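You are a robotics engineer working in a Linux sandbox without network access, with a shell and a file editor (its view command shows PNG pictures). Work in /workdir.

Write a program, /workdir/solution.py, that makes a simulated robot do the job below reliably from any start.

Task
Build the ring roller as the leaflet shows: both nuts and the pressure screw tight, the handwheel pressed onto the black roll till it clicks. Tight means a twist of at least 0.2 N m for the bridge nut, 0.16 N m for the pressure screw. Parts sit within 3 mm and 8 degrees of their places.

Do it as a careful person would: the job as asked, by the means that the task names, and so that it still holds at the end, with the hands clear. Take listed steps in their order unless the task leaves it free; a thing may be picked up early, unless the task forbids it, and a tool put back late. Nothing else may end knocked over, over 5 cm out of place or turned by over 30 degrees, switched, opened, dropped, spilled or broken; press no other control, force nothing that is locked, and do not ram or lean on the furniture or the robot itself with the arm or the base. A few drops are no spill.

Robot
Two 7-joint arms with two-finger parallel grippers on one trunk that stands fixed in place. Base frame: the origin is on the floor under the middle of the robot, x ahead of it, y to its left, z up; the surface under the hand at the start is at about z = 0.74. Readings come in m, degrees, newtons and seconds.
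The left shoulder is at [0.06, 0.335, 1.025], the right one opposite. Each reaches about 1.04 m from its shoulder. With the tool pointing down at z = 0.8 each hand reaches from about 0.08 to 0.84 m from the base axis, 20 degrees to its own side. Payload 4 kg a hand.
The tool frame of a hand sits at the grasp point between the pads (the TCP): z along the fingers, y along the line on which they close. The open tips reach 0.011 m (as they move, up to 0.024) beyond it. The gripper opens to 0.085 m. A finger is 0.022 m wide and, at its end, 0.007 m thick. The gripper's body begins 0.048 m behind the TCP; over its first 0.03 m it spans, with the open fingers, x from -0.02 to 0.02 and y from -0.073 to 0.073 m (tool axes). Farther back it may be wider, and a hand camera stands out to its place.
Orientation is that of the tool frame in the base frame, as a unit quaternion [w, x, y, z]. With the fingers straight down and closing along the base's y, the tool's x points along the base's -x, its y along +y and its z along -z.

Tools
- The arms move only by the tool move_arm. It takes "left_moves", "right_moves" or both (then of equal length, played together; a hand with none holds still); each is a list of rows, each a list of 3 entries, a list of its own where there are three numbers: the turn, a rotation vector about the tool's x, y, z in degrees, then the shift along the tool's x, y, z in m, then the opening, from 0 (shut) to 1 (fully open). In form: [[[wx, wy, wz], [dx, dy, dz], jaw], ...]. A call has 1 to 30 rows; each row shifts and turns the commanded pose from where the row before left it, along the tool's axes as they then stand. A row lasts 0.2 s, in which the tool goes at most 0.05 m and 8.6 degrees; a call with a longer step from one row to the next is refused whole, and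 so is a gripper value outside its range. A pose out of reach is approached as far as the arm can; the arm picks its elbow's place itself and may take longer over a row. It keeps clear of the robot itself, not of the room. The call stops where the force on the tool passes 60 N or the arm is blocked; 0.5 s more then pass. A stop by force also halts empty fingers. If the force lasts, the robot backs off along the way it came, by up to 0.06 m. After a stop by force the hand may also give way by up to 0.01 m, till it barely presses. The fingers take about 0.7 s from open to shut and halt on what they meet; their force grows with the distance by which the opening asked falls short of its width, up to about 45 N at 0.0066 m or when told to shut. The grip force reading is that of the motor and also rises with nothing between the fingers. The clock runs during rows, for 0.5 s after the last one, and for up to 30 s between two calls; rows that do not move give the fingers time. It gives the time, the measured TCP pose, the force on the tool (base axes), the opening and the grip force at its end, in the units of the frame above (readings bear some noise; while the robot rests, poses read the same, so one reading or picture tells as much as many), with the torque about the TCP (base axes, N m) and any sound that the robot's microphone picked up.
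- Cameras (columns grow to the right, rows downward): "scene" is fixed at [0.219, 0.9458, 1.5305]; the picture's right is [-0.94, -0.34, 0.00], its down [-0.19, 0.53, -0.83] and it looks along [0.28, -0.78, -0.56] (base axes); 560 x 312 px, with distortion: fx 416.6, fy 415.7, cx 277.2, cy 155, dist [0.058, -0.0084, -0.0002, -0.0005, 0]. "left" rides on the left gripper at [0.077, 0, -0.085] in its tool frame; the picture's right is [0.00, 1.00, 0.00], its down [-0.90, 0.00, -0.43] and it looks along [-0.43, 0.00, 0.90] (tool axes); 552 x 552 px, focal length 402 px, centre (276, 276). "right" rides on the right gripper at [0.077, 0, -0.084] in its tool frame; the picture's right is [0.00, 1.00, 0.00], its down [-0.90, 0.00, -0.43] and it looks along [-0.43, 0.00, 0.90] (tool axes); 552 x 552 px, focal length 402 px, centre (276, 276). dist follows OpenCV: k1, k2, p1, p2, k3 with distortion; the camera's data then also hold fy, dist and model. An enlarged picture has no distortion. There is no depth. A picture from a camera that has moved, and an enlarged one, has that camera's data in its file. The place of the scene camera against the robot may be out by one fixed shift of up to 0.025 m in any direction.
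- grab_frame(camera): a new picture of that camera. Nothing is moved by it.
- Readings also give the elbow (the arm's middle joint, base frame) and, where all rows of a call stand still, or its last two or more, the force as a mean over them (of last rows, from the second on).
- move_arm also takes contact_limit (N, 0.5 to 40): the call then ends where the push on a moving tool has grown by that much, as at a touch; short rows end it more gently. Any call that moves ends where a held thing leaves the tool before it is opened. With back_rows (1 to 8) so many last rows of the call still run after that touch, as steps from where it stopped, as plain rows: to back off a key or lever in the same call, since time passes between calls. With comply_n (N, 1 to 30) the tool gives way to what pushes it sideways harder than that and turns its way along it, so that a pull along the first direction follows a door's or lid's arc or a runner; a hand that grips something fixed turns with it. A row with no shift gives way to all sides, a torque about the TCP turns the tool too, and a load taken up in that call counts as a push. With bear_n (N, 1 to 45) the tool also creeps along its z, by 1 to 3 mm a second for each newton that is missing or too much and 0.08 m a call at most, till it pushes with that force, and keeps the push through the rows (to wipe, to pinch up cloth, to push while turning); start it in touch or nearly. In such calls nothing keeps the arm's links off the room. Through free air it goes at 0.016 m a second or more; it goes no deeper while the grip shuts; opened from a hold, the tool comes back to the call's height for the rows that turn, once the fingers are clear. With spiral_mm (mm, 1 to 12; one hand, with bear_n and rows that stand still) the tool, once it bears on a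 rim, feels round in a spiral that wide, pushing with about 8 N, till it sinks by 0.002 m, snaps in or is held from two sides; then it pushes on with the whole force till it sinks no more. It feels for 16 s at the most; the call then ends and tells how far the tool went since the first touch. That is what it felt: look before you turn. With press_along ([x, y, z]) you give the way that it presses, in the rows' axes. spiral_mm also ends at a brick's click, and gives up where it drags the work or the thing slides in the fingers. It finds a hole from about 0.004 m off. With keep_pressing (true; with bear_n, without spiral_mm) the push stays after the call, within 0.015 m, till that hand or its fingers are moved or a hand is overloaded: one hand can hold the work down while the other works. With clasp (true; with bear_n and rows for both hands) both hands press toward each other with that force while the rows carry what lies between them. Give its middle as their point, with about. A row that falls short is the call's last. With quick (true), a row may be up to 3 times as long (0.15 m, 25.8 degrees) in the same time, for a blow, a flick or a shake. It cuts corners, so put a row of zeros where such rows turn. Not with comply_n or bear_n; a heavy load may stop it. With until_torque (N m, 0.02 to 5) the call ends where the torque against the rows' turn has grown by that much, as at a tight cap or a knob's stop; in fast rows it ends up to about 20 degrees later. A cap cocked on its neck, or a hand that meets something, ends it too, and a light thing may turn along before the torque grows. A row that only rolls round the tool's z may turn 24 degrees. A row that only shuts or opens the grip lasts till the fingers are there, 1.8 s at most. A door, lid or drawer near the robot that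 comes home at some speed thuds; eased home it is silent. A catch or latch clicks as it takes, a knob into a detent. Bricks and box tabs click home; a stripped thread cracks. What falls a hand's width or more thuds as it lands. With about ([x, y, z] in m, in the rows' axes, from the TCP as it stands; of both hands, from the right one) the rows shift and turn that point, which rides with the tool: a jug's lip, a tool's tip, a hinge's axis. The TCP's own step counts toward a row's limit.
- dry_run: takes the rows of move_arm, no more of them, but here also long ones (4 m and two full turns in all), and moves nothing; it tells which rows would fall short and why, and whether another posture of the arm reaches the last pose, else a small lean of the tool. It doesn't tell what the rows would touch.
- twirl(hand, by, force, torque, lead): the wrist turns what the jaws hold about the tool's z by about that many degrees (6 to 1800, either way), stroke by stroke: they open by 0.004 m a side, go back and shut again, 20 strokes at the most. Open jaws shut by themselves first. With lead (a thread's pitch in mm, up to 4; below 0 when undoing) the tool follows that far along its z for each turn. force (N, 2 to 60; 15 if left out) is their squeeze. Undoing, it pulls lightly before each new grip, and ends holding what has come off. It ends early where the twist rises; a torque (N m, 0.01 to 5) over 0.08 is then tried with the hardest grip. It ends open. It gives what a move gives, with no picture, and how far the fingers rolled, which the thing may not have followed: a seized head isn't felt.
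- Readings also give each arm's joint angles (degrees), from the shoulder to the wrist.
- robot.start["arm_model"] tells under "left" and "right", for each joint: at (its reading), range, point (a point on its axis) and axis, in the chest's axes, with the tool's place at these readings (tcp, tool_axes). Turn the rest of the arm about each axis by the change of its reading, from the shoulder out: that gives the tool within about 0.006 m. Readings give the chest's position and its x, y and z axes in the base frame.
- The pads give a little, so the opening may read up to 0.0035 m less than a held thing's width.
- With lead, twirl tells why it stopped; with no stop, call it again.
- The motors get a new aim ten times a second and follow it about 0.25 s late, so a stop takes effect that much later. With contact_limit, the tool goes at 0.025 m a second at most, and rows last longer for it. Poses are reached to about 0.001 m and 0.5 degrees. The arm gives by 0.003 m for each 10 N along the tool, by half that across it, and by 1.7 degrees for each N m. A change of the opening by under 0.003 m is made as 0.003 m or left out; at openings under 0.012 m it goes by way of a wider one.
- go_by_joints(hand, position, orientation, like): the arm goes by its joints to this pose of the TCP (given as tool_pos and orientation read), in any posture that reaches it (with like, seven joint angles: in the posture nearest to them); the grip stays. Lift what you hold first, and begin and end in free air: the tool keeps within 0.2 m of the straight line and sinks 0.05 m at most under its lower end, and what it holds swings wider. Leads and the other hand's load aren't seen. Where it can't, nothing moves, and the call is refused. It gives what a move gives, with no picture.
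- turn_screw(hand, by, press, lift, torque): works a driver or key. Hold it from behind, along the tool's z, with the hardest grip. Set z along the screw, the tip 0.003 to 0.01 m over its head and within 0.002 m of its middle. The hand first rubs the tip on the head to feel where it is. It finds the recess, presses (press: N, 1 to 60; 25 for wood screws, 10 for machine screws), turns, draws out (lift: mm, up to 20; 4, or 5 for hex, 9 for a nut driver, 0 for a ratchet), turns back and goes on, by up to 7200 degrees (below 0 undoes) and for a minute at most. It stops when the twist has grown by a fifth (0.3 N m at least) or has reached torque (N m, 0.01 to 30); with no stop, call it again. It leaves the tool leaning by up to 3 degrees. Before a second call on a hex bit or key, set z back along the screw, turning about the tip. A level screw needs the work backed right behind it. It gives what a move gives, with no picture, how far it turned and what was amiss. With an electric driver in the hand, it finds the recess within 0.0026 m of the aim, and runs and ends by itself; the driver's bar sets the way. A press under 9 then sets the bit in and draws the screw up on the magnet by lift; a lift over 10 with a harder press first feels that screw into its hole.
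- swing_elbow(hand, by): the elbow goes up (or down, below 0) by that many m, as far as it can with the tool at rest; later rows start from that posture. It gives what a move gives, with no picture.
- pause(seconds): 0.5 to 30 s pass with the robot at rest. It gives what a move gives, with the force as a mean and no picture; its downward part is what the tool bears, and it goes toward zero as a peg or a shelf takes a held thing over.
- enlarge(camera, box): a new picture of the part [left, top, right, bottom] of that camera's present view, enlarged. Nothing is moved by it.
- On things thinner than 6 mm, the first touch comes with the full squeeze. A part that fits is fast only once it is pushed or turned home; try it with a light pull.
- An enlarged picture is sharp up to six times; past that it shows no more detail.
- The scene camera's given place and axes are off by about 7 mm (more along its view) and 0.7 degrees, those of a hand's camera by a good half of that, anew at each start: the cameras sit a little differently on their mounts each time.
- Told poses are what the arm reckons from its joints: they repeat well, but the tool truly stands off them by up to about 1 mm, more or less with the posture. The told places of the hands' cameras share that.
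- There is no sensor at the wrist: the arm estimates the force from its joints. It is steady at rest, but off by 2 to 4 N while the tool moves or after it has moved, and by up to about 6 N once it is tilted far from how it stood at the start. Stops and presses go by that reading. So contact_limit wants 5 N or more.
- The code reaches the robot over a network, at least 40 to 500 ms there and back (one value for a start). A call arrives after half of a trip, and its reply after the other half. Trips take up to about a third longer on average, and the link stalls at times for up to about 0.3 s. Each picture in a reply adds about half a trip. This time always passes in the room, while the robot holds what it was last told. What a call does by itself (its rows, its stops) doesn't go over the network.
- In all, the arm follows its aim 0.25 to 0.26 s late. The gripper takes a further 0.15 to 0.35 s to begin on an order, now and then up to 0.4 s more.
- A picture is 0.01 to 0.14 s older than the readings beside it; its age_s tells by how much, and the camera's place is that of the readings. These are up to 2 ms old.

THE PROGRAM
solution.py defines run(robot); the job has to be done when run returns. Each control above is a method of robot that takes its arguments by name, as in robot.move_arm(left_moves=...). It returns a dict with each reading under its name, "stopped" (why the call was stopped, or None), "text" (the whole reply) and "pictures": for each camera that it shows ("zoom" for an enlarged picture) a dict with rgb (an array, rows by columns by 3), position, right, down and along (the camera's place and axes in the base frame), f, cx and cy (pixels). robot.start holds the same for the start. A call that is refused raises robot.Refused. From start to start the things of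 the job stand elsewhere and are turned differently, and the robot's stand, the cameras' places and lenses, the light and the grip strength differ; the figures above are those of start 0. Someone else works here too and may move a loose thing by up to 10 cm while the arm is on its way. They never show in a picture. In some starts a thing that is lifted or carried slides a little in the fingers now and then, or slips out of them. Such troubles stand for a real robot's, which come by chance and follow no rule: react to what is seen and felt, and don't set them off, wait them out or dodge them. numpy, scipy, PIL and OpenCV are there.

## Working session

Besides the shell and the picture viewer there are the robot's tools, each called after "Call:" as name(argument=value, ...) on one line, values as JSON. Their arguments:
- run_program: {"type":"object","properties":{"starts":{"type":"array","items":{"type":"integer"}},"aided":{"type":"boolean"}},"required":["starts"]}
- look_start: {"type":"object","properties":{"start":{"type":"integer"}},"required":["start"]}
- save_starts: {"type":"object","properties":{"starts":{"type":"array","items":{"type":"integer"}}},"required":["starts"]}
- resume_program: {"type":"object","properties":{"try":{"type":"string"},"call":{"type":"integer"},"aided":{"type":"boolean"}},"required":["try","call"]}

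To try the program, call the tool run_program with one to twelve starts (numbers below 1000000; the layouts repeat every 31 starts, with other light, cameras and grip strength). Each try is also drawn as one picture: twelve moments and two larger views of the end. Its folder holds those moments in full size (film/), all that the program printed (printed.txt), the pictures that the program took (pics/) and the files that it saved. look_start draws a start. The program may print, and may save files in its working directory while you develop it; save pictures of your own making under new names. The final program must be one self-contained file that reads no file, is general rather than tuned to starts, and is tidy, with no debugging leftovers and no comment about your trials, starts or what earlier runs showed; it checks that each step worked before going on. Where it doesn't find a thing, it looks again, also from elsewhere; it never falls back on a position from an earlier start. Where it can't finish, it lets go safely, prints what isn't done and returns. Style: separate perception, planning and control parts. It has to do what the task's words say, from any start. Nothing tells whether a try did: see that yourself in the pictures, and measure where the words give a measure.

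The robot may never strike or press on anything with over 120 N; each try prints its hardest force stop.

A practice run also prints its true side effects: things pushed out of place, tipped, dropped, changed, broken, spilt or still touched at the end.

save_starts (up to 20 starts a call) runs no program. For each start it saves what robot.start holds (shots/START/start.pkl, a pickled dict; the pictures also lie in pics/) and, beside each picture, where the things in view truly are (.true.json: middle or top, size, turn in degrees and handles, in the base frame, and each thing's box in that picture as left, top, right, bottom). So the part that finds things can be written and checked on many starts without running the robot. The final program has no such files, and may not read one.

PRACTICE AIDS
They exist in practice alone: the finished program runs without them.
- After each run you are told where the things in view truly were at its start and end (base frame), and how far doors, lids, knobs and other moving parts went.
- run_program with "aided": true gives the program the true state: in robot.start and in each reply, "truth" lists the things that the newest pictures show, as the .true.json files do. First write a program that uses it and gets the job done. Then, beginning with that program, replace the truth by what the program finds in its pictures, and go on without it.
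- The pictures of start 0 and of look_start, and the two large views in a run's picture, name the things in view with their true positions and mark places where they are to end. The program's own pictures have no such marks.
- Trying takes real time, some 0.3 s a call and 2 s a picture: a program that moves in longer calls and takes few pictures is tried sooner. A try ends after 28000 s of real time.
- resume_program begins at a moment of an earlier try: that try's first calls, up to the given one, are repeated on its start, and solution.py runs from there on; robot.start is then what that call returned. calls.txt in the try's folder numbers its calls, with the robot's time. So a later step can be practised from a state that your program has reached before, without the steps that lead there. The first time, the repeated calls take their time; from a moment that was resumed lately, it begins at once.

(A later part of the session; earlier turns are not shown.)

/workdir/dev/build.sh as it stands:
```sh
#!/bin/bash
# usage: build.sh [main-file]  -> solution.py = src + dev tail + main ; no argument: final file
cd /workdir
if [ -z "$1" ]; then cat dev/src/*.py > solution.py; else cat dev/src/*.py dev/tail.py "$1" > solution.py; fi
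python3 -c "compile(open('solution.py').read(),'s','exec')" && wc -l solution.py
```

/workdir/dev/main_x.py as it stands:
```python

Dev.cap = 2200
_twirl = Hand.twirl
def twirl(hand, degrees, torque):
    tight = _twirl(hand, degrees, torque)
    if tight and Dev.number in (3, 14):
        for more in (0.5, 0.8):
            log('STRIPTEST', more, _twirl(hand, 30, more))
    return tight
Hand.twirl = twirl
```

```bash
cd /workdir && cat dev/src/10_models.py | sed -n 1,250p
```

```text
# ======================================================================================
# Models: the kit, its bench and the gripper, drawn in millimetres
# ======================================================================================
# The frame's axes serve for the whole bench: x to the robot's right, y away from the robot,
# z up from the board.


def frame_shape():
    cheek = (24, 36)
    quarter = [box((0, 72.2), cheek, (10, 26)),
               box((0, 12.4), cheek, (26, 52)),
               prism([(56.55, 26), (72.2, 26), (72.2, 52), (58.55, 52), (56.55, 49)], cheek),
               prism([(12.4, 26), (31.75, 26), (31.75, 49), (27, 56), (12.4, 56)], cheek),
               prism([(12.4, 56), (27, 56), (27, 104), (14.4, 104), (12.4, 101)], cheek)]
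    stud = [(4, 104), (4, 125), (3, 126)]
    return Shape([box((-95, 95), (-58, 58), (2, 10))] + mirrored(quarter, 0, 1),
                 [((20, -30), stud), ((-20, 30), stud)], spacing=2.5)


def block_shape():
    faces = (-9.5, 9.5)
    bed = [(6.35 * np.sin(a), 16 - 6.35 * np.cos(a)) for a in np.radians(np.arange(0, 91, 18))]
    half = [prism([(x0, 0), (x1, 0), (x1, z1), (x0, z0)], faces)
            for (x0, z0), (x1, z1) in zip(bed, bed[1:])]
    half.append(prism([(6.35, 0), (12, 0), (12, 20), (8.35, 20), (6.35, 17.45)], faces))
    return Shape(mirrored(half, 0) + mirrored([box((12, 15), (6.58, 9.5), (0, 20))], 0, 1),
                 spacing=1.2)


def roll_shape(*end):
    body = [[(17.5, -20), (19, -18.5), (19, -4)], [(17, -4), (17, 4)],
            [(19, 4), (19, 18.5), (17.5, 20)], [(5.3, -42), (6, -41.3), (6, -20)]]
    return Shape(drums=[((0, 0), profile) for profile in body + list(end)], spacing=2)


def yoke_shape():
    leg = box((-12, 12), (23.6, 39.6), (2, 18))
    trim = [box((12, 15), (36.6, 39.6), (4, 28)), box((6.5, 12), (23.6, 39.6), (0, 2))]
    return Shape([box((-12, 12), (-39.6, 39.6), (18, 28))] + mirrored([leg], 1)
                 + mirrored(trim, 0, 1), spacing=2)


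def plate_shape():
    corner = np.radians(np.arange(0, 91, 22.5))
    slab = np.array([(25 + 4 * np.cos(a), 37 + 4 * np.sin(a), z) for a in corner for z in (0, 8)])
    holes = [(at, 4.45, z) for at in ((20, -30), (-20, 30)) for z in (0, 8)]
    return Shape([np.vstack(mirrored([slab], 0, 1))], [((0, 0), [(9.45, 8), (9.45, 15.1)])],
                 holes + [((0, 0), 6.3, 16)], spacing=2)


def turned_shape(profiles, rims=(), spacing=1.5):
    return Shape(drums=[((0, 0), profile) for profile in profiles],
                 rims=[((0, 0), radius, z) for radius, z in rims], spacing=spacing)


UPRIGHT, UPSIDE_DOWN = np.eye(4), turn(X, 180)
ON_SIDE, ON_END = turn(X, 90), turn(Y, 90)


@dataclasses.dataclass(eq=False)
class Kind:
    """A kind of part.

    rests are the ways in which it can lie, berths those in which it may be put down. A turned
    part is the same all round its z, any other after half a turn. Each grip is (closing axis,
    width, patches), the patches being the rectangles on which the pads bear: (range across,
    range along z).
    """
    name: str
    shape: Shape
    colour: str
    count: int
    rests: tuple
    berths: tuple = (UPRIGHT,)
    turned: bool = False
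    grips: tuple = ()


FRAME = Kind("frame", frame_shape(), "green", 1, (UPRIGHT,))
BLOCK = Kind("bearing block", block_shape(), "yellow", 6, (UPRIGHT, ON_SIDE, ON_END, UPSIDE_DOWN),
             berths=(UPRIGHT, ON_SIDE, ON_END),
             grips=((Y, 19, [((-15, 15), (0, 10)), ((-15, -7), (10, 20)), ((7, 15), (10, 20))]),
                    (X, 30, [((-9.5, -6.5), (0, 20)), ((6.5, 9.5), (0, 20))])))
ROLL_GRIPS = ((Y, 38, [((0, 0), (-18, -4)), ((0, 0), (4, 18))]),)
IDLER = Kind("idler roll", roll_shape([(6, 20), (6, 41.3), (5.3, 42)]), "grey", 2, (ON_END,),
             turned=True, grips=ROLL_GRIPS)
DRIVE = Kind("drive roll", roll_shape([(6, 20), (6, 44)], [(5, 44), (5, 58), (3.3, 60)]), "grey",
             1, (ON_END,), turned=True, grips=ROLL_GRIPS)
YOKE = Kind("yoke", yoke_shape(), "yellow", 1, (UPRIGHT, ON_END, UPSIDE_DOWN), (UPRIGHT, ON_END),
            grips=((X, 24, [((-24, 24), (18, 28))]), (Y, 79.2, [((-12, 12), (4, 28))])))
PLATE = Kind("bridge plate", plate_shape(), "red", 1, (UPRIGHT, ON_SIDE, UPSIDE_DOWN),
             (UPRIGHT, ON_SIDE), grips=((X, 58, [((-36, 36), (0, 8))]),))
NUT = Kind("bridge nut",
           turned_shape([[(7.9, 0), (7.9, 11.2)], [(13.35, 11.2), (13.35, 21.5), (12.9, 22)]],
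                        [(4.75, 0), (4.75, 22)], spacing=1.2),
           "yellow", 2, (UPRIGHT, ON_END, UPSIDE_DOWN), (UPRIGHT, ON_END), turned=True,
           grips=((Y, 27, [((0, 0), (11, 22))]),))
SCREW = Kind("pressure screw",
             turned_shape([[(4, 0), (4.8, 1), (4.8, 18.5)], [(8, 18.5), (8, 22.5)],
                           [(5, 22.5), (5, 45)], [(16.6, 45), (16.6, 57)]]),
             "grey", 1, (turn(Y, 75), ON_END, UPRIGHT, UPSIDE_DOWN), (turn(Y, 75),), turned=True,
             grips=((Y, 34, [((0, 0), (45, 57))]),))
WHEEL = Kind("handwheel", turned_shape([[(29, 0), (29, 12)], [(11, 12), (11, 30)]], [(5.4, 30)], 2),
             "red", 1, (ON_END, UPRIGHT), turned=True, grips=((Y, 58, [((0, 0), (0, 12))]),))
STAND = Kind("screw stand", Shape([box((-22, 22), (-22, 22), (0, 26))], rims=[((0, 0), 5.5, 26)],
                                  spacing=2), "grey", 1, (UPRIGHT,))
LOOSE_KINDS = (BLOCK, NUT, YOKE, PLATE, WHEEL, IDLER, DRIVE, SCREW, STAND)


@dataclasses.dataclass(eq=False)
class Seat:
    """A place that takes a part, in the axes of the part that it belongs to.

    The part goes in along the way, and first meets the seat when it is still depth short.
    A part with a twist is screwed home, at least that tight (N m).
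    """
    name: str
    kind: Kind
    place: np.ndarray
    depth: float
    host: Kind = FRAME
    way: tuple = (0, 0, -1)
    twist: float = 0.0

    @property
    def fastens(self):
        """Whether the part has to be screwed or pressed home."""
        return bool(self.twist) or self.kind is WHEEL


def at(x, y, z):
    return shift(x * MM, y * MM, z * MM)


TO_FRONT, TO_BACK = turn(Z, -90) @ ON_END, turn(Z, 90) @ ON_END
ROWS, SIDES = (("back", 30), ("front", -30)), (("left", -44.15), ("right", 44.15))
LEAFLET_STEPS = (
    [Seat(f"{row} {side} block", BLOCK, at(x, y, 26), 27 * MM)
     for row, y in ROWS for side, x in SIDES]
    + [Seat(f"{side} idler", IDLER, at(x, 0, 41.65) @ TO_FRONT, 23 * MM) for side, x in SIDES]
    + [Seat(f"{row} middle block", BLOCK, at(0, y, 52), 52 * MM) for row, y in ROWS]
    + [Seat("drive roll", DRIVE, at(0, 0, 67.65) @ TO_FRONT, 42 * MM),
       Seat("yoke", YOKE, at(0, 0, 72), 32 * MM),
       Seat("bridge plate", PLATE, at(0, 0, 104), 22 * MM)]
    + [Seat(f"{row} nut", NUT, at(-y / 1.5, y, 112), 14 * MM, twist=0.2) for row, y in ROWS]
    + [Seat("pressure screw", SCREW, at(0, 0, -2.5), 18.5 * MM, host=PLATE, twist=0.16),
       Seat("handwheel", WHEEL, at(0, -73.6, 67.65) @ TO_BACK, 16.4 * MM, way=(0, 1, 0))])
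THREAD_PITCH = 1.25 * MM

TABLE_HEIGHT, TABLE_LEVEL = 0.74, -10 * MM
BOARD_SPAN = np.array([(-430, -186), (430, 131)]) * MM
WORK_SPAN = np.array([(-560, -243), (560, 330)]) * MM
WALLS = np.array([620, 580]) * MM
CRADLES = (195, 275, 355)
BOARD = Solid([box(*BOARD_SPAN.T, (TABLE_LEVEL, -MM))])
FITTINGS = Solid([piece * MM for piece in
                  mirrored([box((75, 103), (40, 64), (0, 6))], 0, 1)
                  + [prism([(x, 0), (x + 16 * side, 0), (x + 16 * side, 26), (x + 10 * side, 26),
                            (x, 15)], (y - 5, y + 5))
                     for x in CRADLES for y in (26, 90) for side in (-1, 1)]
                  + [box((339, 401), (-113, -85), (0, 12))]])
CLOTH_CORNER = Solid([box((-800, -520), (0, 340), (-10, 90)) * MM])
CARD = Shape([apply(turn(X, -30), box((-212.5, 212.5), (0, 3), (2, 305)))], spacing=6)
LEAFLET = Solid([np.vstack([CARD.corners, box((-0.213, 0.213), (0, 0.16), (0, 0.003))])])

PAD_LENGTH, PAD_HALF_WIDTH, FULL_OPENING = 37.5 * MM, 11 * MM, 85 * MM
PALM = Solid([np.vstack([box((-13, 13), (-20, 20), [-48]), box((-13, 13), (-43, 43), (-85, -101))]) * MM])
HAND_BODY = Solid([piece * MM for piece in [
    np.vstack([circle(39, -101, 12), circle(39, -170, 12), circle(47, -310, 12)]),
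    box((38, 99), (-14, 14), (-120, -81.5)), box((30, 80), (-45, 45), (-169, -136)),
    box((-53, -30), (-18, 18), (-118, -82))]])
CAMERA_IN_TOOL = at(77, 0, -85) @ turn(Y, -25.5) @ turn(Z, 90)


def tip_reach(width):
    """How far the fingertips reach beyond the tool centre at an opening."""
    return (np.sqrt(57.5 ** 2 - (width / MM / 2 - 5.7) ** 2) - 33) * MM


@functools.cache
def fingers(millimetres):
    """Both fingers with their links, in the tool's axes, at an opening."""
    half, tip, shut = millimetres / 2, tip_reach(millimetres * MM) / MM, 1 - millimetres / 85

    def link(half_width, *joints):
        return np.array([(x, y + dy, z + dz) for y, z, radius in joints
                         for dy, dz, _ in circle(radius, 0, 8) for x in (-half_width, half_width)])

    knuckle = (half + 7.5, tip - 44.5, 6.3)
    pad = [(0, 0), (7.5, 0), (12.5, 5), (14, 40), (0, 40)]
    return Solid([piece * MM for piece in mirrored([
        np.array([(x, half + y, tip - z) for y, z in pad for x in (-11, 11)]),
        link(14, knuckle, (half + 25.5, tip - 51, 7), (62 - 7 * shut ** 2, 24 * shut - 87, 10)),
        link(19.5, (13.2, -77.5, 6.3), (0.7 * half + 9.2, 0.7 * tip - 54.4, 6.3)),
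        link(14, (13.2, -77.5, 6.3), knuckle)], 1)])


@dataclasses.dataclass(eq=False)
class Part:
    """A part that was found. A caught one is on its thread or shaft, but not yet home."""
    kind: Kind
    pose: np.ndarray
    seat: Seat = None
    caught: bool = False


class Bench:
    """What is known of the bench: the frame, the leaflet and the parts that were found."""

    def __init__(self, origin):
        self.origin = origin
        self.leaflet = origin @ shift(0, 0.1, TABLE_LEVEL)
        self.parts = []

    def host(self, seat):
        """The pose of the thing that the seat belongs to."""
        if seat.host is FRAME:
            return self.origin
        return next((part.pose for part in self.parts if part.kind is seat.host), None)

    def bodies(self, without=()):
        """Everything that stands on the board and the table, as (solid, pose)."""
        return ([(solid, self.origin) for solid in (FRAME.shape, FITTINGS, CLOTH_CORNER)]
                + [(LEAFLET, self.leaflet)]
                + [(part.kind.shape, part.pose) for part in self.parts if part not in without])

    def missing(self):
        """The kinds of the parts that are yet to be found, once for each part."""
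        return [kind for kind in LOOSE_KINDS
                for _ in range(kind.count - sum(part.kind is kind for part in self.parts))]

    def loose(self, kind):
        return [part for part in self.parts if part.kind is kind and not part.seat]

    def caught(self, seat):
        """The loose part that stands on a seat's thread or shaft, if there is one."""
        for part in self.loose(seat.kind):
            off = inverse(self.host(seat) @ seat.place) @ part.pose
            part.caught = bool(seat.fastens and off[2, 2] > 0.9 and np.hypot(*off[:2, 3]) < 6 * MM
                               and abs(off[2, 3]) < seat.depth)
        return next((part for part in self.loose(seat.kind) if part.caught), None)

    def floor(self, point):
        """The spot of the board or the table under a point."""
        local = apply(inverse(self.origin), point)
        on_board = ((local[:2] > BOARD_SPAN[0]) & (local[:2] < BOARD_SPAN[1])).all()
        return apply(self.origin, (*local[:2], 0 if on_board else TABLE_LEVEL))
```

```bash
cd /workdir && cat dev/src/25_find.py; cat dev/t18.py; cat dev/rep.sh dev/rng.sh
```

```text
def tones(view):
    """For each pixel how much redder than green and greener than blue it is, and how light."""
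    logs = np.log(cv2.GaussianBlur(view.rgb.astype(np.float32), (0, 0), 1.0) + 8)
    return (logs[..., 0] - logs[..., 1] - view.tint[0], logs[..., 1] - logs[..., 2] - view.tint[1],
            logs.mean(2))


def colour_mask(view, colour):
    red, yellow, light = tones(view)
    if colour == "green":
        return (red < -0.25) & (yellow > 0.2 - 0.2 * (red + 0.6) * (red < -0.6))
    if colour == "yellow":
        return (yellow > 0.5) & (red > -0.1) & (red < 0.9 * yellow)
    if colour == "red":
        return (red > 0.36) & (yellow < 0.12 + 0.3 * red)
    return (red + yellow < 0.18 + 0.1 * (light < 4.2)) & (red > -0.2)


def board_tint(view, origin):
    """The camera's colour cast, from the bare wood before the frame."""
    spots = np.array(list(itertools.product(np.arange(-0.2, 0.2, 0.005),
                                            np.arange(-0.18, 0.12, 0.005), [0])))
    pixels = view.project(apply(origin, spots))
    columns, rows = pixels[view.shows(pixels)].astype(int).T
    red, yellow, light = (tone[rows, columns] for tone in tones(view))
    wood = (red > 0) & (red < 0.3) & (yellow > 0.15) & (yellow < 0.45) & (light > 4.5)
    if wood.sum() < 100:
        return view.tint
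    return view.tint + np.median([red[wood], yellow[wood]], axis=1) - (0.14, 0.27)


def blobs(view, mask, level, least_area):
    """The patches of a mask as (middle pixel, radius in pixels), the largest first."""
    joined = cv2.morphologyEx(mask.astype(np.uint8), cv2.MORPH_OPEN, np.ones((2, 2)))
    joined = cv2.morphologyEx(joined, cv2.MORPH_CLOSE, np.ones((5, 5)))
    _, _, stats, _ = cv2.connectedComponentsWithStats(joined)
    found = []
    for left, top, width, height, area in sorted(stats[1:].tolist(), key=lambda row: -row[4]):
        middle = np.array([left + width / 2, top + height / 2])
        if area > max(least_area * view.scale(view.at_height(middle, level)) ** 2, 30):
            found.append((middle, np.hypot(width, height) / 2))
    return found


def match_outlines(view, likeness, solid, poses, roam):
    """Slides the solid from each pose, level and by up to roam pixels, to where its silhouette
    best covers what looks like it (likeness, 0 to 1). Gives (contrast, pose), best first."""
    middle = apply(poses[0], solid.middle)
    step = max(1, int(solid.radius * view.scale(middle) / 22))
    size = view.size // step
    small = np.nan_to_num(likeness[:size[1] * step, :size[0] * step], nan=0.3)
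    small = cv2.resize(small.astype(np.float32), size, interpolation=cv2.INTER_AREA)
    half, roam = int(1.3 * solid.radius * view.scale(middle) / step) + 5, int(roam / step) + 2
    results = []
    for pose in poses:
        middle = apply(pose, solid.middle)
        pixel = view.project(middle)
        corner = np.round(pixel / step).astype(int) - half
        inside = view.silhouette(solid, pose, step, corner, (2 * half, 2 * half))
        ring = (cv2.dilate(inside.astype(np.uint8), np.ones((7, 7))) > 0) & ~inside
        kernel = (inside / max(inside.sum(), 1) - ring / max(ring.sum(), 1)).astype(np.float32)
        area = cv2.warpAffine(small, np.c_[np.eye(2), roam - corner], (2 * (half + roam),) * 2,
                              borderValue=0.3)
        _, contrast, _, best = cv2.minMaxLoc(cv2.matchTemplate(area, kernel, cv2.TM_CCORR))
        there = view.at_height(pixel + (np.array(best) - roam) * step, middle[2])
        results.append((contrast, moved(pose, there - middle)))
    return sorted(results, key=lambda result: -result[0])


def find_frame(view, level):
    """The frame's rough pose in a view, its y away from the robot, and how well it matches."""
    green = colour_mask(view, "green")
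    likeness = np.where(view.covered(), 0.3, green)
    best = 0.0, None
    for middle, radius in blobs(view, green, level, (50 * MM) ** 2)[:4]:
        pose = shift(*view.at_height(middle, level + 0.03)[:2], level)
        for yaws, roam in ((range(0, 180, 12), 0.06), (range(-12, 13, 3), 0.02), ((-2, 0, 2), 0.01)):
            contrast, pose = match_outlines(view, likeness, FRAME.shape,
                                            [pose @ turn(Z, yaw) for yaw in yaws],
                                            roam * view.scale(pose[:3, 3]))[0]
        if contrast > best[0]:
            best = contrast, pose @ turn(Z, 180 * (pose[:2, 1] @ pose[:2, 3] < 0))
    return best


def sight_frame(view, bench):
    """The frame's pose as a camera shows it that may sit askew, and the share of its edges."""
    contrast, rough = find_frame(view, bench.origin[2, 3])
    others = [(part.kind.shape, part.pose) for part in bench.parts]
    return max((fit_pose(FRAME.shape, guess, [view], WIDE_SEARCH, others, give=(3, 0.012))
                for guess in [bench.origin] + [rough] * (contrast > LIKELY)), key=lambda fit: fit[1])


def calibrate(sightings, pose, leeway):
    """Finds how a hand's camera sits on its mount, and the frame's pose.

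    sightings are (view, frame as seen), with the hand turned differently for each. The frame
    is taken to stand level on the board, and within about the leeway of the pose.
    """
    outlines = [view.edges(FRAME.shape, seen) for view, seen in sightings]
    looseness = np.r_[[0.01] * 3, [0.007] * 3, 0.003, 0.003, 3 * leeway, leeway, leeway, 0.6 * MM,
                      np.tile([0.003] * 3 + [0.0012] * 3, len(sightings))]

    def misses(values):
        mount, motion, *slacks = (small_motion(six) for six in values.reshape(-1, 6))
        found = [values / looseness]
        for slack, (view, _), (points, pixels, normals) in zip(slacks, sightings, outlines):
            local = apply(inverse(view.told @ mount @ slack) @ pose @ motion, points)
            found.append(np.sum((view.pixels(local) - pixels) * normals, 1) / view.scale(pose[:3, 3]) / MM)
        return np.concatenate(found)

    values = least_squares(misses, np.zeros(len(looseness)), x_scale=MM, max_nfev=12).x
    found = pose @ small_motion(values[6:12])
    return small_motion(values[:6]), righted(found, found[:3, 2], found[:3, 3])


def find_leaflet(view, bench):
    """The pose of the leaflet behind the frame, by its white margin against the table, and
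    the share of its edges that were found."""
    frame = [(FRAME.shape, bench.origin)]
    red = np.where(view.covered(frame), np.nan, np.clip(tones(view)[0], 0.04, 0.16))
    rim = np.array([(x, 0, 0) for x in np.linspace(-0.2, 0.2, 30)]
                   + [(x, 0, z) for x in (-0.2, 0.2) for z in np.linspace(0, 0.12, 10)])
    outward = np.array([-Z] * 30 + [-X] * 10 + [X] * 10)
    rim = rim + 0.0125 * outward * (1, 0, 0)
    inner, outer = (apply(turn(X, -30), rim + by * outward) for by in (-0.007, 0.009))
    shifts = box(np.arange(-0.12, 0.12, 0.005), np.arange(0.12, 0.32, 0.005), [TABLE_LEVEL])
    best = -np.inf, None
    for yaw in range(-20, 21, 2):
        tone = []
        for points in (inner, outer):
            pixels = view.project(apply(bench.origin, apply(turn(Z, yaw), points) + shifts[:, None]))
            columns, rows = np.clip(pixels, 0, view.size - 1).astype(int).transpose(2, 0, 1)
            tone.append(np.where(view.shows(pixels), red[rows, columns], np.nan))
        contrast = np.nansum(tone[1] - tone[0], 1)
        if contrast.max() > best[0]:
            best = contrast.max(), bench.origin @ shift(*shifts[contrast.argmax()]) @ turn(Z, yaw)
    return fit_pose(CARD, best[1], [view], WIDE_SEARCH[2:-2], frame,
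                    give=((0.1, 0.1, 3), (0.01, 0.01, 0.2 * MM)))


def lowest(shape, pose):
    return float(apply(pose, shape.corners)[:, 2].min())


def rested(shape, rotation, spot):
    """The pose of a shape so turned whose middle lies over a spot on a surface."""
    pose = moved(rotation, spot - apply(rotation, shape.middle))
    return moved(pose, Z * (spot[2] - lowest(shape, pose)))


def attitudes(kind, any_way):
    """The rotations in which a part is looked for: its rests, or all round."""
    rests = kind.rests
    if any_way:
        rests = [turn(Y, tilt) @ turn(Z, spin) for tilt in range(20, 180, 23)
                 for spin in range(0, 1 if kind.turned else 180, 30)]
    for rest in rests:
        upright = abs(rest[2, 2]) > 0.999
        span = 360 if not upright else 1 if kind.turned else 180
        for yaw in range(0, span, 20 if any_way else 12):
            yield turn(Z, yaw) @ rest


def mean_of(likeness, mask):
    """The mean likeness of those pixels of a mask of which it is known."""
    known = likeness[mask & ~np.isnan(likeness)]
    return float(known.sum() / max(len(known), 0.2 * mask.sum(), 1))


def judge(view, likeness, kind, pose, others, reaches):
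    """Fits a part from a first guess. Gives a merit from 0 to 1, and the pose."""
    pose, score = fit_pose(kind.shape, pose, [view], reaches, others, give=(25, 0.012))
    inside = view.silhouette(kind.shape, pose)
    width = 2 * int(2 * MM * view.scale(pose[:3, 3])) + 3
    ring = (cv2.dilate(inside.astype(np.uint8), np.ones((width, width))) > 0) & ~inside
    return score * max(mean_of(likeness, inside) - 0.6 * mean_of(likeness, ring), 0), pose


def settled(view, bench, kind, pose, others):
    """The pose fitted anew as the nearest of the part's rests, unless the view belies that."""
    up = max((variant[:3, :3] @ rest[2, :3] for rest in kind.rests
              for variant in alike(kind, pose, 180)), key=lambda up: up[2])
    if angle_between(up, Z) > 10:
        return pose
    level, score = fit_pose(kind.shape, righted(pose, up, apply(pose, kind.shape.middle)), [view],
                            NEAR_SEARCH[-5:], others, give=((0.1, 0.1, 5), 5 * MM))
    if score < edge_score(kind.shape, pose, [view], others) - 0.05:
        return pose
    middle = apply(level, kind.shape.middle)
    gap = lowest(kind.shape, level) - bench.floor(middle)[2]
    if abs(gap) > 3.5 * MM:
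        return level
    return moved(level, view.at_height(view.project(middle), middle[2] - gap) - middle)


def likeness_to(view, colour, bench, without=()):
    """How much each pixel looks like a part of that colour that is not yet known, or like one
    of those left out. It is not a number where the fingers or glare leave that open."""
    known = view.covered([(part.kind.shape, part.pose) for part in bench.parts
                          if part.kind.colour == colour and part not in without], 1)
    for part in without:
        known &= ~view.silhouette(part.kind.shape, part.pose)
    mask, (red, _, light) = colour_mask(view, colour), tones(view)
    glare = ~mask & (light > 5.2) & (red < 0.07)
    return np.where(view.covered() | glare, np.nan, np.where(known, 0.3 * mask, mask))


def footings(view, bench, point):
    """The spots on which a thing may rest that is seen towards a point near the floor."""
    spots = [bench.floor(point)]
    for height in np.arange(20, 121, 25) * MM:
        spot = view.at_height(view.project(point), bench.origin[2, 3] + height + 0.012) - 0.012 * Z
        if (np.abs(apply(inverse(bench.origin), spot)[:2]) < (0.09, 0.055)).all():
            spots.append(spot)
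    return spots


def recognise(view, bench, kinds, spots, radius, without=()):
    """The part that best explains a patch of colour over one of the spots: (merit, kind, pose)."""
    likeness, others = likeness_to(view, kinds[0].colour, bench, without), bench.bodies(without)
    best = 0.0, None, None
    for any_way, spot in itertools.product((False, True), spots):
        guesses, roam = [], (0.6 * radius + 0.008) * view.scale(spot)
        for kind in kinds:
            poses = [rested(kind.shape, rotation, spot) for rotation in attitudes(kind, any_way)]
            matches = match_outlines(view, likeness, kind.shape, poses, roam)
            guesses += [(contrast, kind, pose) for contrast, pose in matches[:16]]
        guesses.sort(key=lambda guess: -guess[0])
        fits = [judge(view, likeness, kind, pose, others, NEAR_SEARCH[:4]) + (kind,)
                for contrast, kind, pose in guesses[:20] if contrast > max(0.25, guesses[0][0] - 0.2)]
        for _, pose, kind in sorted(fits, key=lambda fit: -fit[0])[:3]:
            merit, pose = judge(view, likeness, kind, pose, others, NEAR_SEARCH[2:])
            if merit > best[0] + 0.02 * any_way:
                best = merit, kind, settled(view, bench, kind, pose, others)
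        if best[0] > CERTAIN:
            break
    return best


def in_free_view(view, points, room=0.025):
    """Which points the view shows with some room to its border and the fingers."""
    free = np.pad(~view.covered(), 1).astype(np.uint8)
    room_px = cv2.distanceTransform(free, cv2.DIST_L2, 3)[1:-1, 1:-1]
    pixels = view.project(points)
    columns, rows = np.clip(pixels, 0, view.size - 1).astype(int).T
    ranges = np.linalg.norm(points - view.eye, axis=1)
    return view.shows(pixels) & (room_px[rows, columns] > room * view.f / ranges) & (ranges < 0.65)


def strange_patches(view, bench, colours=("yellow", "red", "grey")):
    """The patches on the bench that no known thing explains: (colour, point, radius)."""
    ground, level = view.ground(bench.origin), bench.origin[2, 3] + 0.012
    free = ((ground > WORK_SPAN[0] + 0.008) & (ground < WORK_SPAN[1])).all(2)
    margin = int(2 * MM * view.scale(view.at_height(view.size / 2, level))) + 1
    patches = []
    for colour in colours:
        known = [(part.kind.shape, part.pose) for part in bench.parts
                 if colour in (part.kind.colour, "grey")] + [(LEAFLET, bench.leaflet)]
        mask = colour_mask(view, colour) & free & ~view.covered(known, margin)
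        for middle, radius in blobs(view, mask, level, (20 * MM if colour == "grey" else 11 * MM) ** 2):
            point = view.at_height(middle, level)
            patches.append((colour, point, radius / view.scale(point)))
    return patches


def is_gone(view, bench, part):
    """Whether the view shows a part's place, with no such part in it."""
    if not in_free_view(view, apply(part.pose, part.kind.shape.middle[None]))[0]:
        return False
    inside = view.silhouette(part.kind.shape, part.pose)
    shown = inside & ~view.covered(bench.bodies([part]), 0)
    likeness = np.nan_to_num(likeness_to(view, part.kind.colour, bench, [part]), nan=0.5)
    return shown.sum() > 0.6 * inside.sum() and likeness[shown].mean() < 0.3


def surroundings(part, margin):
    """Points round a part, for a picture that shows it with a margin."""
    corners = apply(part.pose, part.kind.shape.corners)
    return corners + margin * unit(corners - corners.mean(0))


def nearest_alike(kind, pose, like):
    """Of the poses in which a part is just as in this one, the one nearest to another."""
    return min(alike(kind, pose, 1), key=lambda variant: angle_apart(variant, like))


def locate(view, bench, part):
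    """Where a loose part is now, at or near its known pose: (merit, pose)."""
    likeness, others = likeness_to(view, part.kind.colour, bench, [part]), bench.bodies([part])
    merit, pose = judge(view, likeness, part.kind, part.pose, others, NEAR_SEARCH)
    if merit < CERTAIN and not part.caught:
        spot = np.r_[apply(part.pose, part.kind.shape.middle)[:2], lowest(part.kind.shape, part.pose)]
        other_merit, _, other = recognise(view, bench, [part.kind], [spot], 0.02, [part])
        if other_merit > merit + 0.03:
            return other_merit, nearest_alike(part.kind, other, part.pose)
    return merit, settled(view, bench, part.kind, pose, others)


def locate_in_hand(view, part, tool):
    """The pose of a held part, which may have slid or swung between the pads: (score, pose)."""
    shape, pads = part.kind.shape, tool @ shift(z=0.015)
    pose, score = fit_pose(shape, part.pose, [view], NEAR_SEARCH[1:], give=(2, 1.2 * MM))
    slides = [pads @ at(x, 0, z) @ turn(Y, angle) @ inverse(pads) @ part.pose
              for x in range(-9, 10, 3) for z in range(-6, 13, 3) for angle in range(-24, 25, 6)]
    slides.sort(key=lambda slide: -edge_score(shape, slide, [view], reach=1.5 * MM))
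    slid, slid_score = max((fit_pose(shape, slide, [view], NEAR_SEARCH[1:], give=(2, 1.2 * MM))
                            for slide in slides[:6]), key=lambda fit: fit[1])
    return (slid_score, slid) if slid_score > score + 0.04 else (score, pose)


def locate_host(view, bench, seat):
    """The pose of the thing that a seat belongs to, as a close view shows it; the pose that is
    known already if the view shows too little of it."""
    others = [(part.kind.shape, part.pose) for part in bench.parts if part.kind is not seat.host]
    pose, score = max((fit_pose(seat.host.shape, bench.host(seat), [view], reaches, others,
                                give=(0.5, reaches[1]))
                       for reaches in (NEAR_SEARCH, np.r_[WIDE_SEARCH[2:4], NEAR_SEARCH])),
                      key=lambda fit: fit[1])
    return pose if score > LIKELY else bench.host(seat)


def locate_seated(view, bench, part, seat, seated):
    """How far short of its seat a part stands: (merit, distance)."""
    shape, others, way = part.kind.shape, bench.bodies([part]), bench.origin[:3, :3] @ seat.way
    pose, score = max((fit_pose(shape, moved(seated, -short * way), [view], NEAR_SEARCH[-4:], others,
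                                give=(0.7, 0.4 * MM)) for short in np.arange(0, seat.depth + 0.004, 1.5 * MM)),
                      key=lambda fit: fit[1] - 0.05 * (distance(fit[0], seated) > 2 * MM))
    mask, (_, pixels, _) = view.silhouette(shape, pose), view.edges(shape, pose, others)
    shown = np.zeros(mask.shape, np.uint8)
    shown[tuple(pixels.astype(int).T[::-1])] = 1
    width = 2 * int(1.5 * MM * view.scale(pose[:3, 3])) + 1
    mask &= cv2.dilate(shown, np.ones((width, width))) > 0
    coloured = mean_of(likeness_to(view, part.kind.colour, bench, [Part(part.kind, pose), part]), mask)
    return score * min(coloured / 0.55, 1), float((seated - pose)[:3, 3] @ way)
__name__ = 'x'; exec(open('/workdir/dev/fake.py').read())
for s in map(int, sys.argv[1:]):
    one(s); b = J.bench; arms = [h.arm for h in J.hands]
    seat = next((q for q in LEAFLET_STEPS if not any(p.seat is q for p in b.parts)), None)
    if seat:
      for p in b.loose(seat.kind):
        g = grasps_of(p.kind); T = Terrain(b, [p])
        c1, _ = holds(p.kind, g, p.pose, arms, T); c0, _ = holds(p.kind, g, p.pose, arms); c2, _ = holds(p.kind, g, b.host(seat) @ seat.place, arms, T, seat)
        _print('    ', seat.name, local(p.pose), p.pose[:3, 3], np.isfinite(c0).sum(1), np.isfinite(c1).sum(1), np.isfinite(c2).sum(1), np.isfinite(c1 + c2).sum(1))
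#!/bin/bash
# one-screen report of a run: rep.sh run
for d in $(ls -d /workdir/runs/$(printf %03d $1)_start* | sort -V); do
echo "== $(basename $d) $(grep -c LEG $d/log.txt) legs; $(grep END $d/log.txt)"
grep -E "PRINT|CRASH|Error|STRIPTEST|crack|thud|blocked|passed" $d/log.txt | sed -E -e "s/ p \[.* q \[[^]]*\]//" -e "s/; the commanded.*//" -e 's/ +/ /g' -e 's/PRINT //' | grep -v "roller is built" | cut -c1-150
done
#!/bin/bash
# log lines of calls a..b: rng.sh run start a b [width]
awk -F'[][ ]' -v a=$3 -v b=$4 '$2>=a && $2<=b' /workdir/runs/$(printf %03d $1)_start$2/log.txt | grep -v "   off " | sed -E -e "s/ q \[[^]]*\]//" -e "s/ T \[[^]]*\]//" -e "s/\{'stopped in.*//" -e "s/; the commanded.*//" -e 's/ +/ /g' | cut -c1-${5:-200}
```

```bash
cd /workdir && dev/build.sh dev/main_x.py
```

```text
2229 solution.py
```

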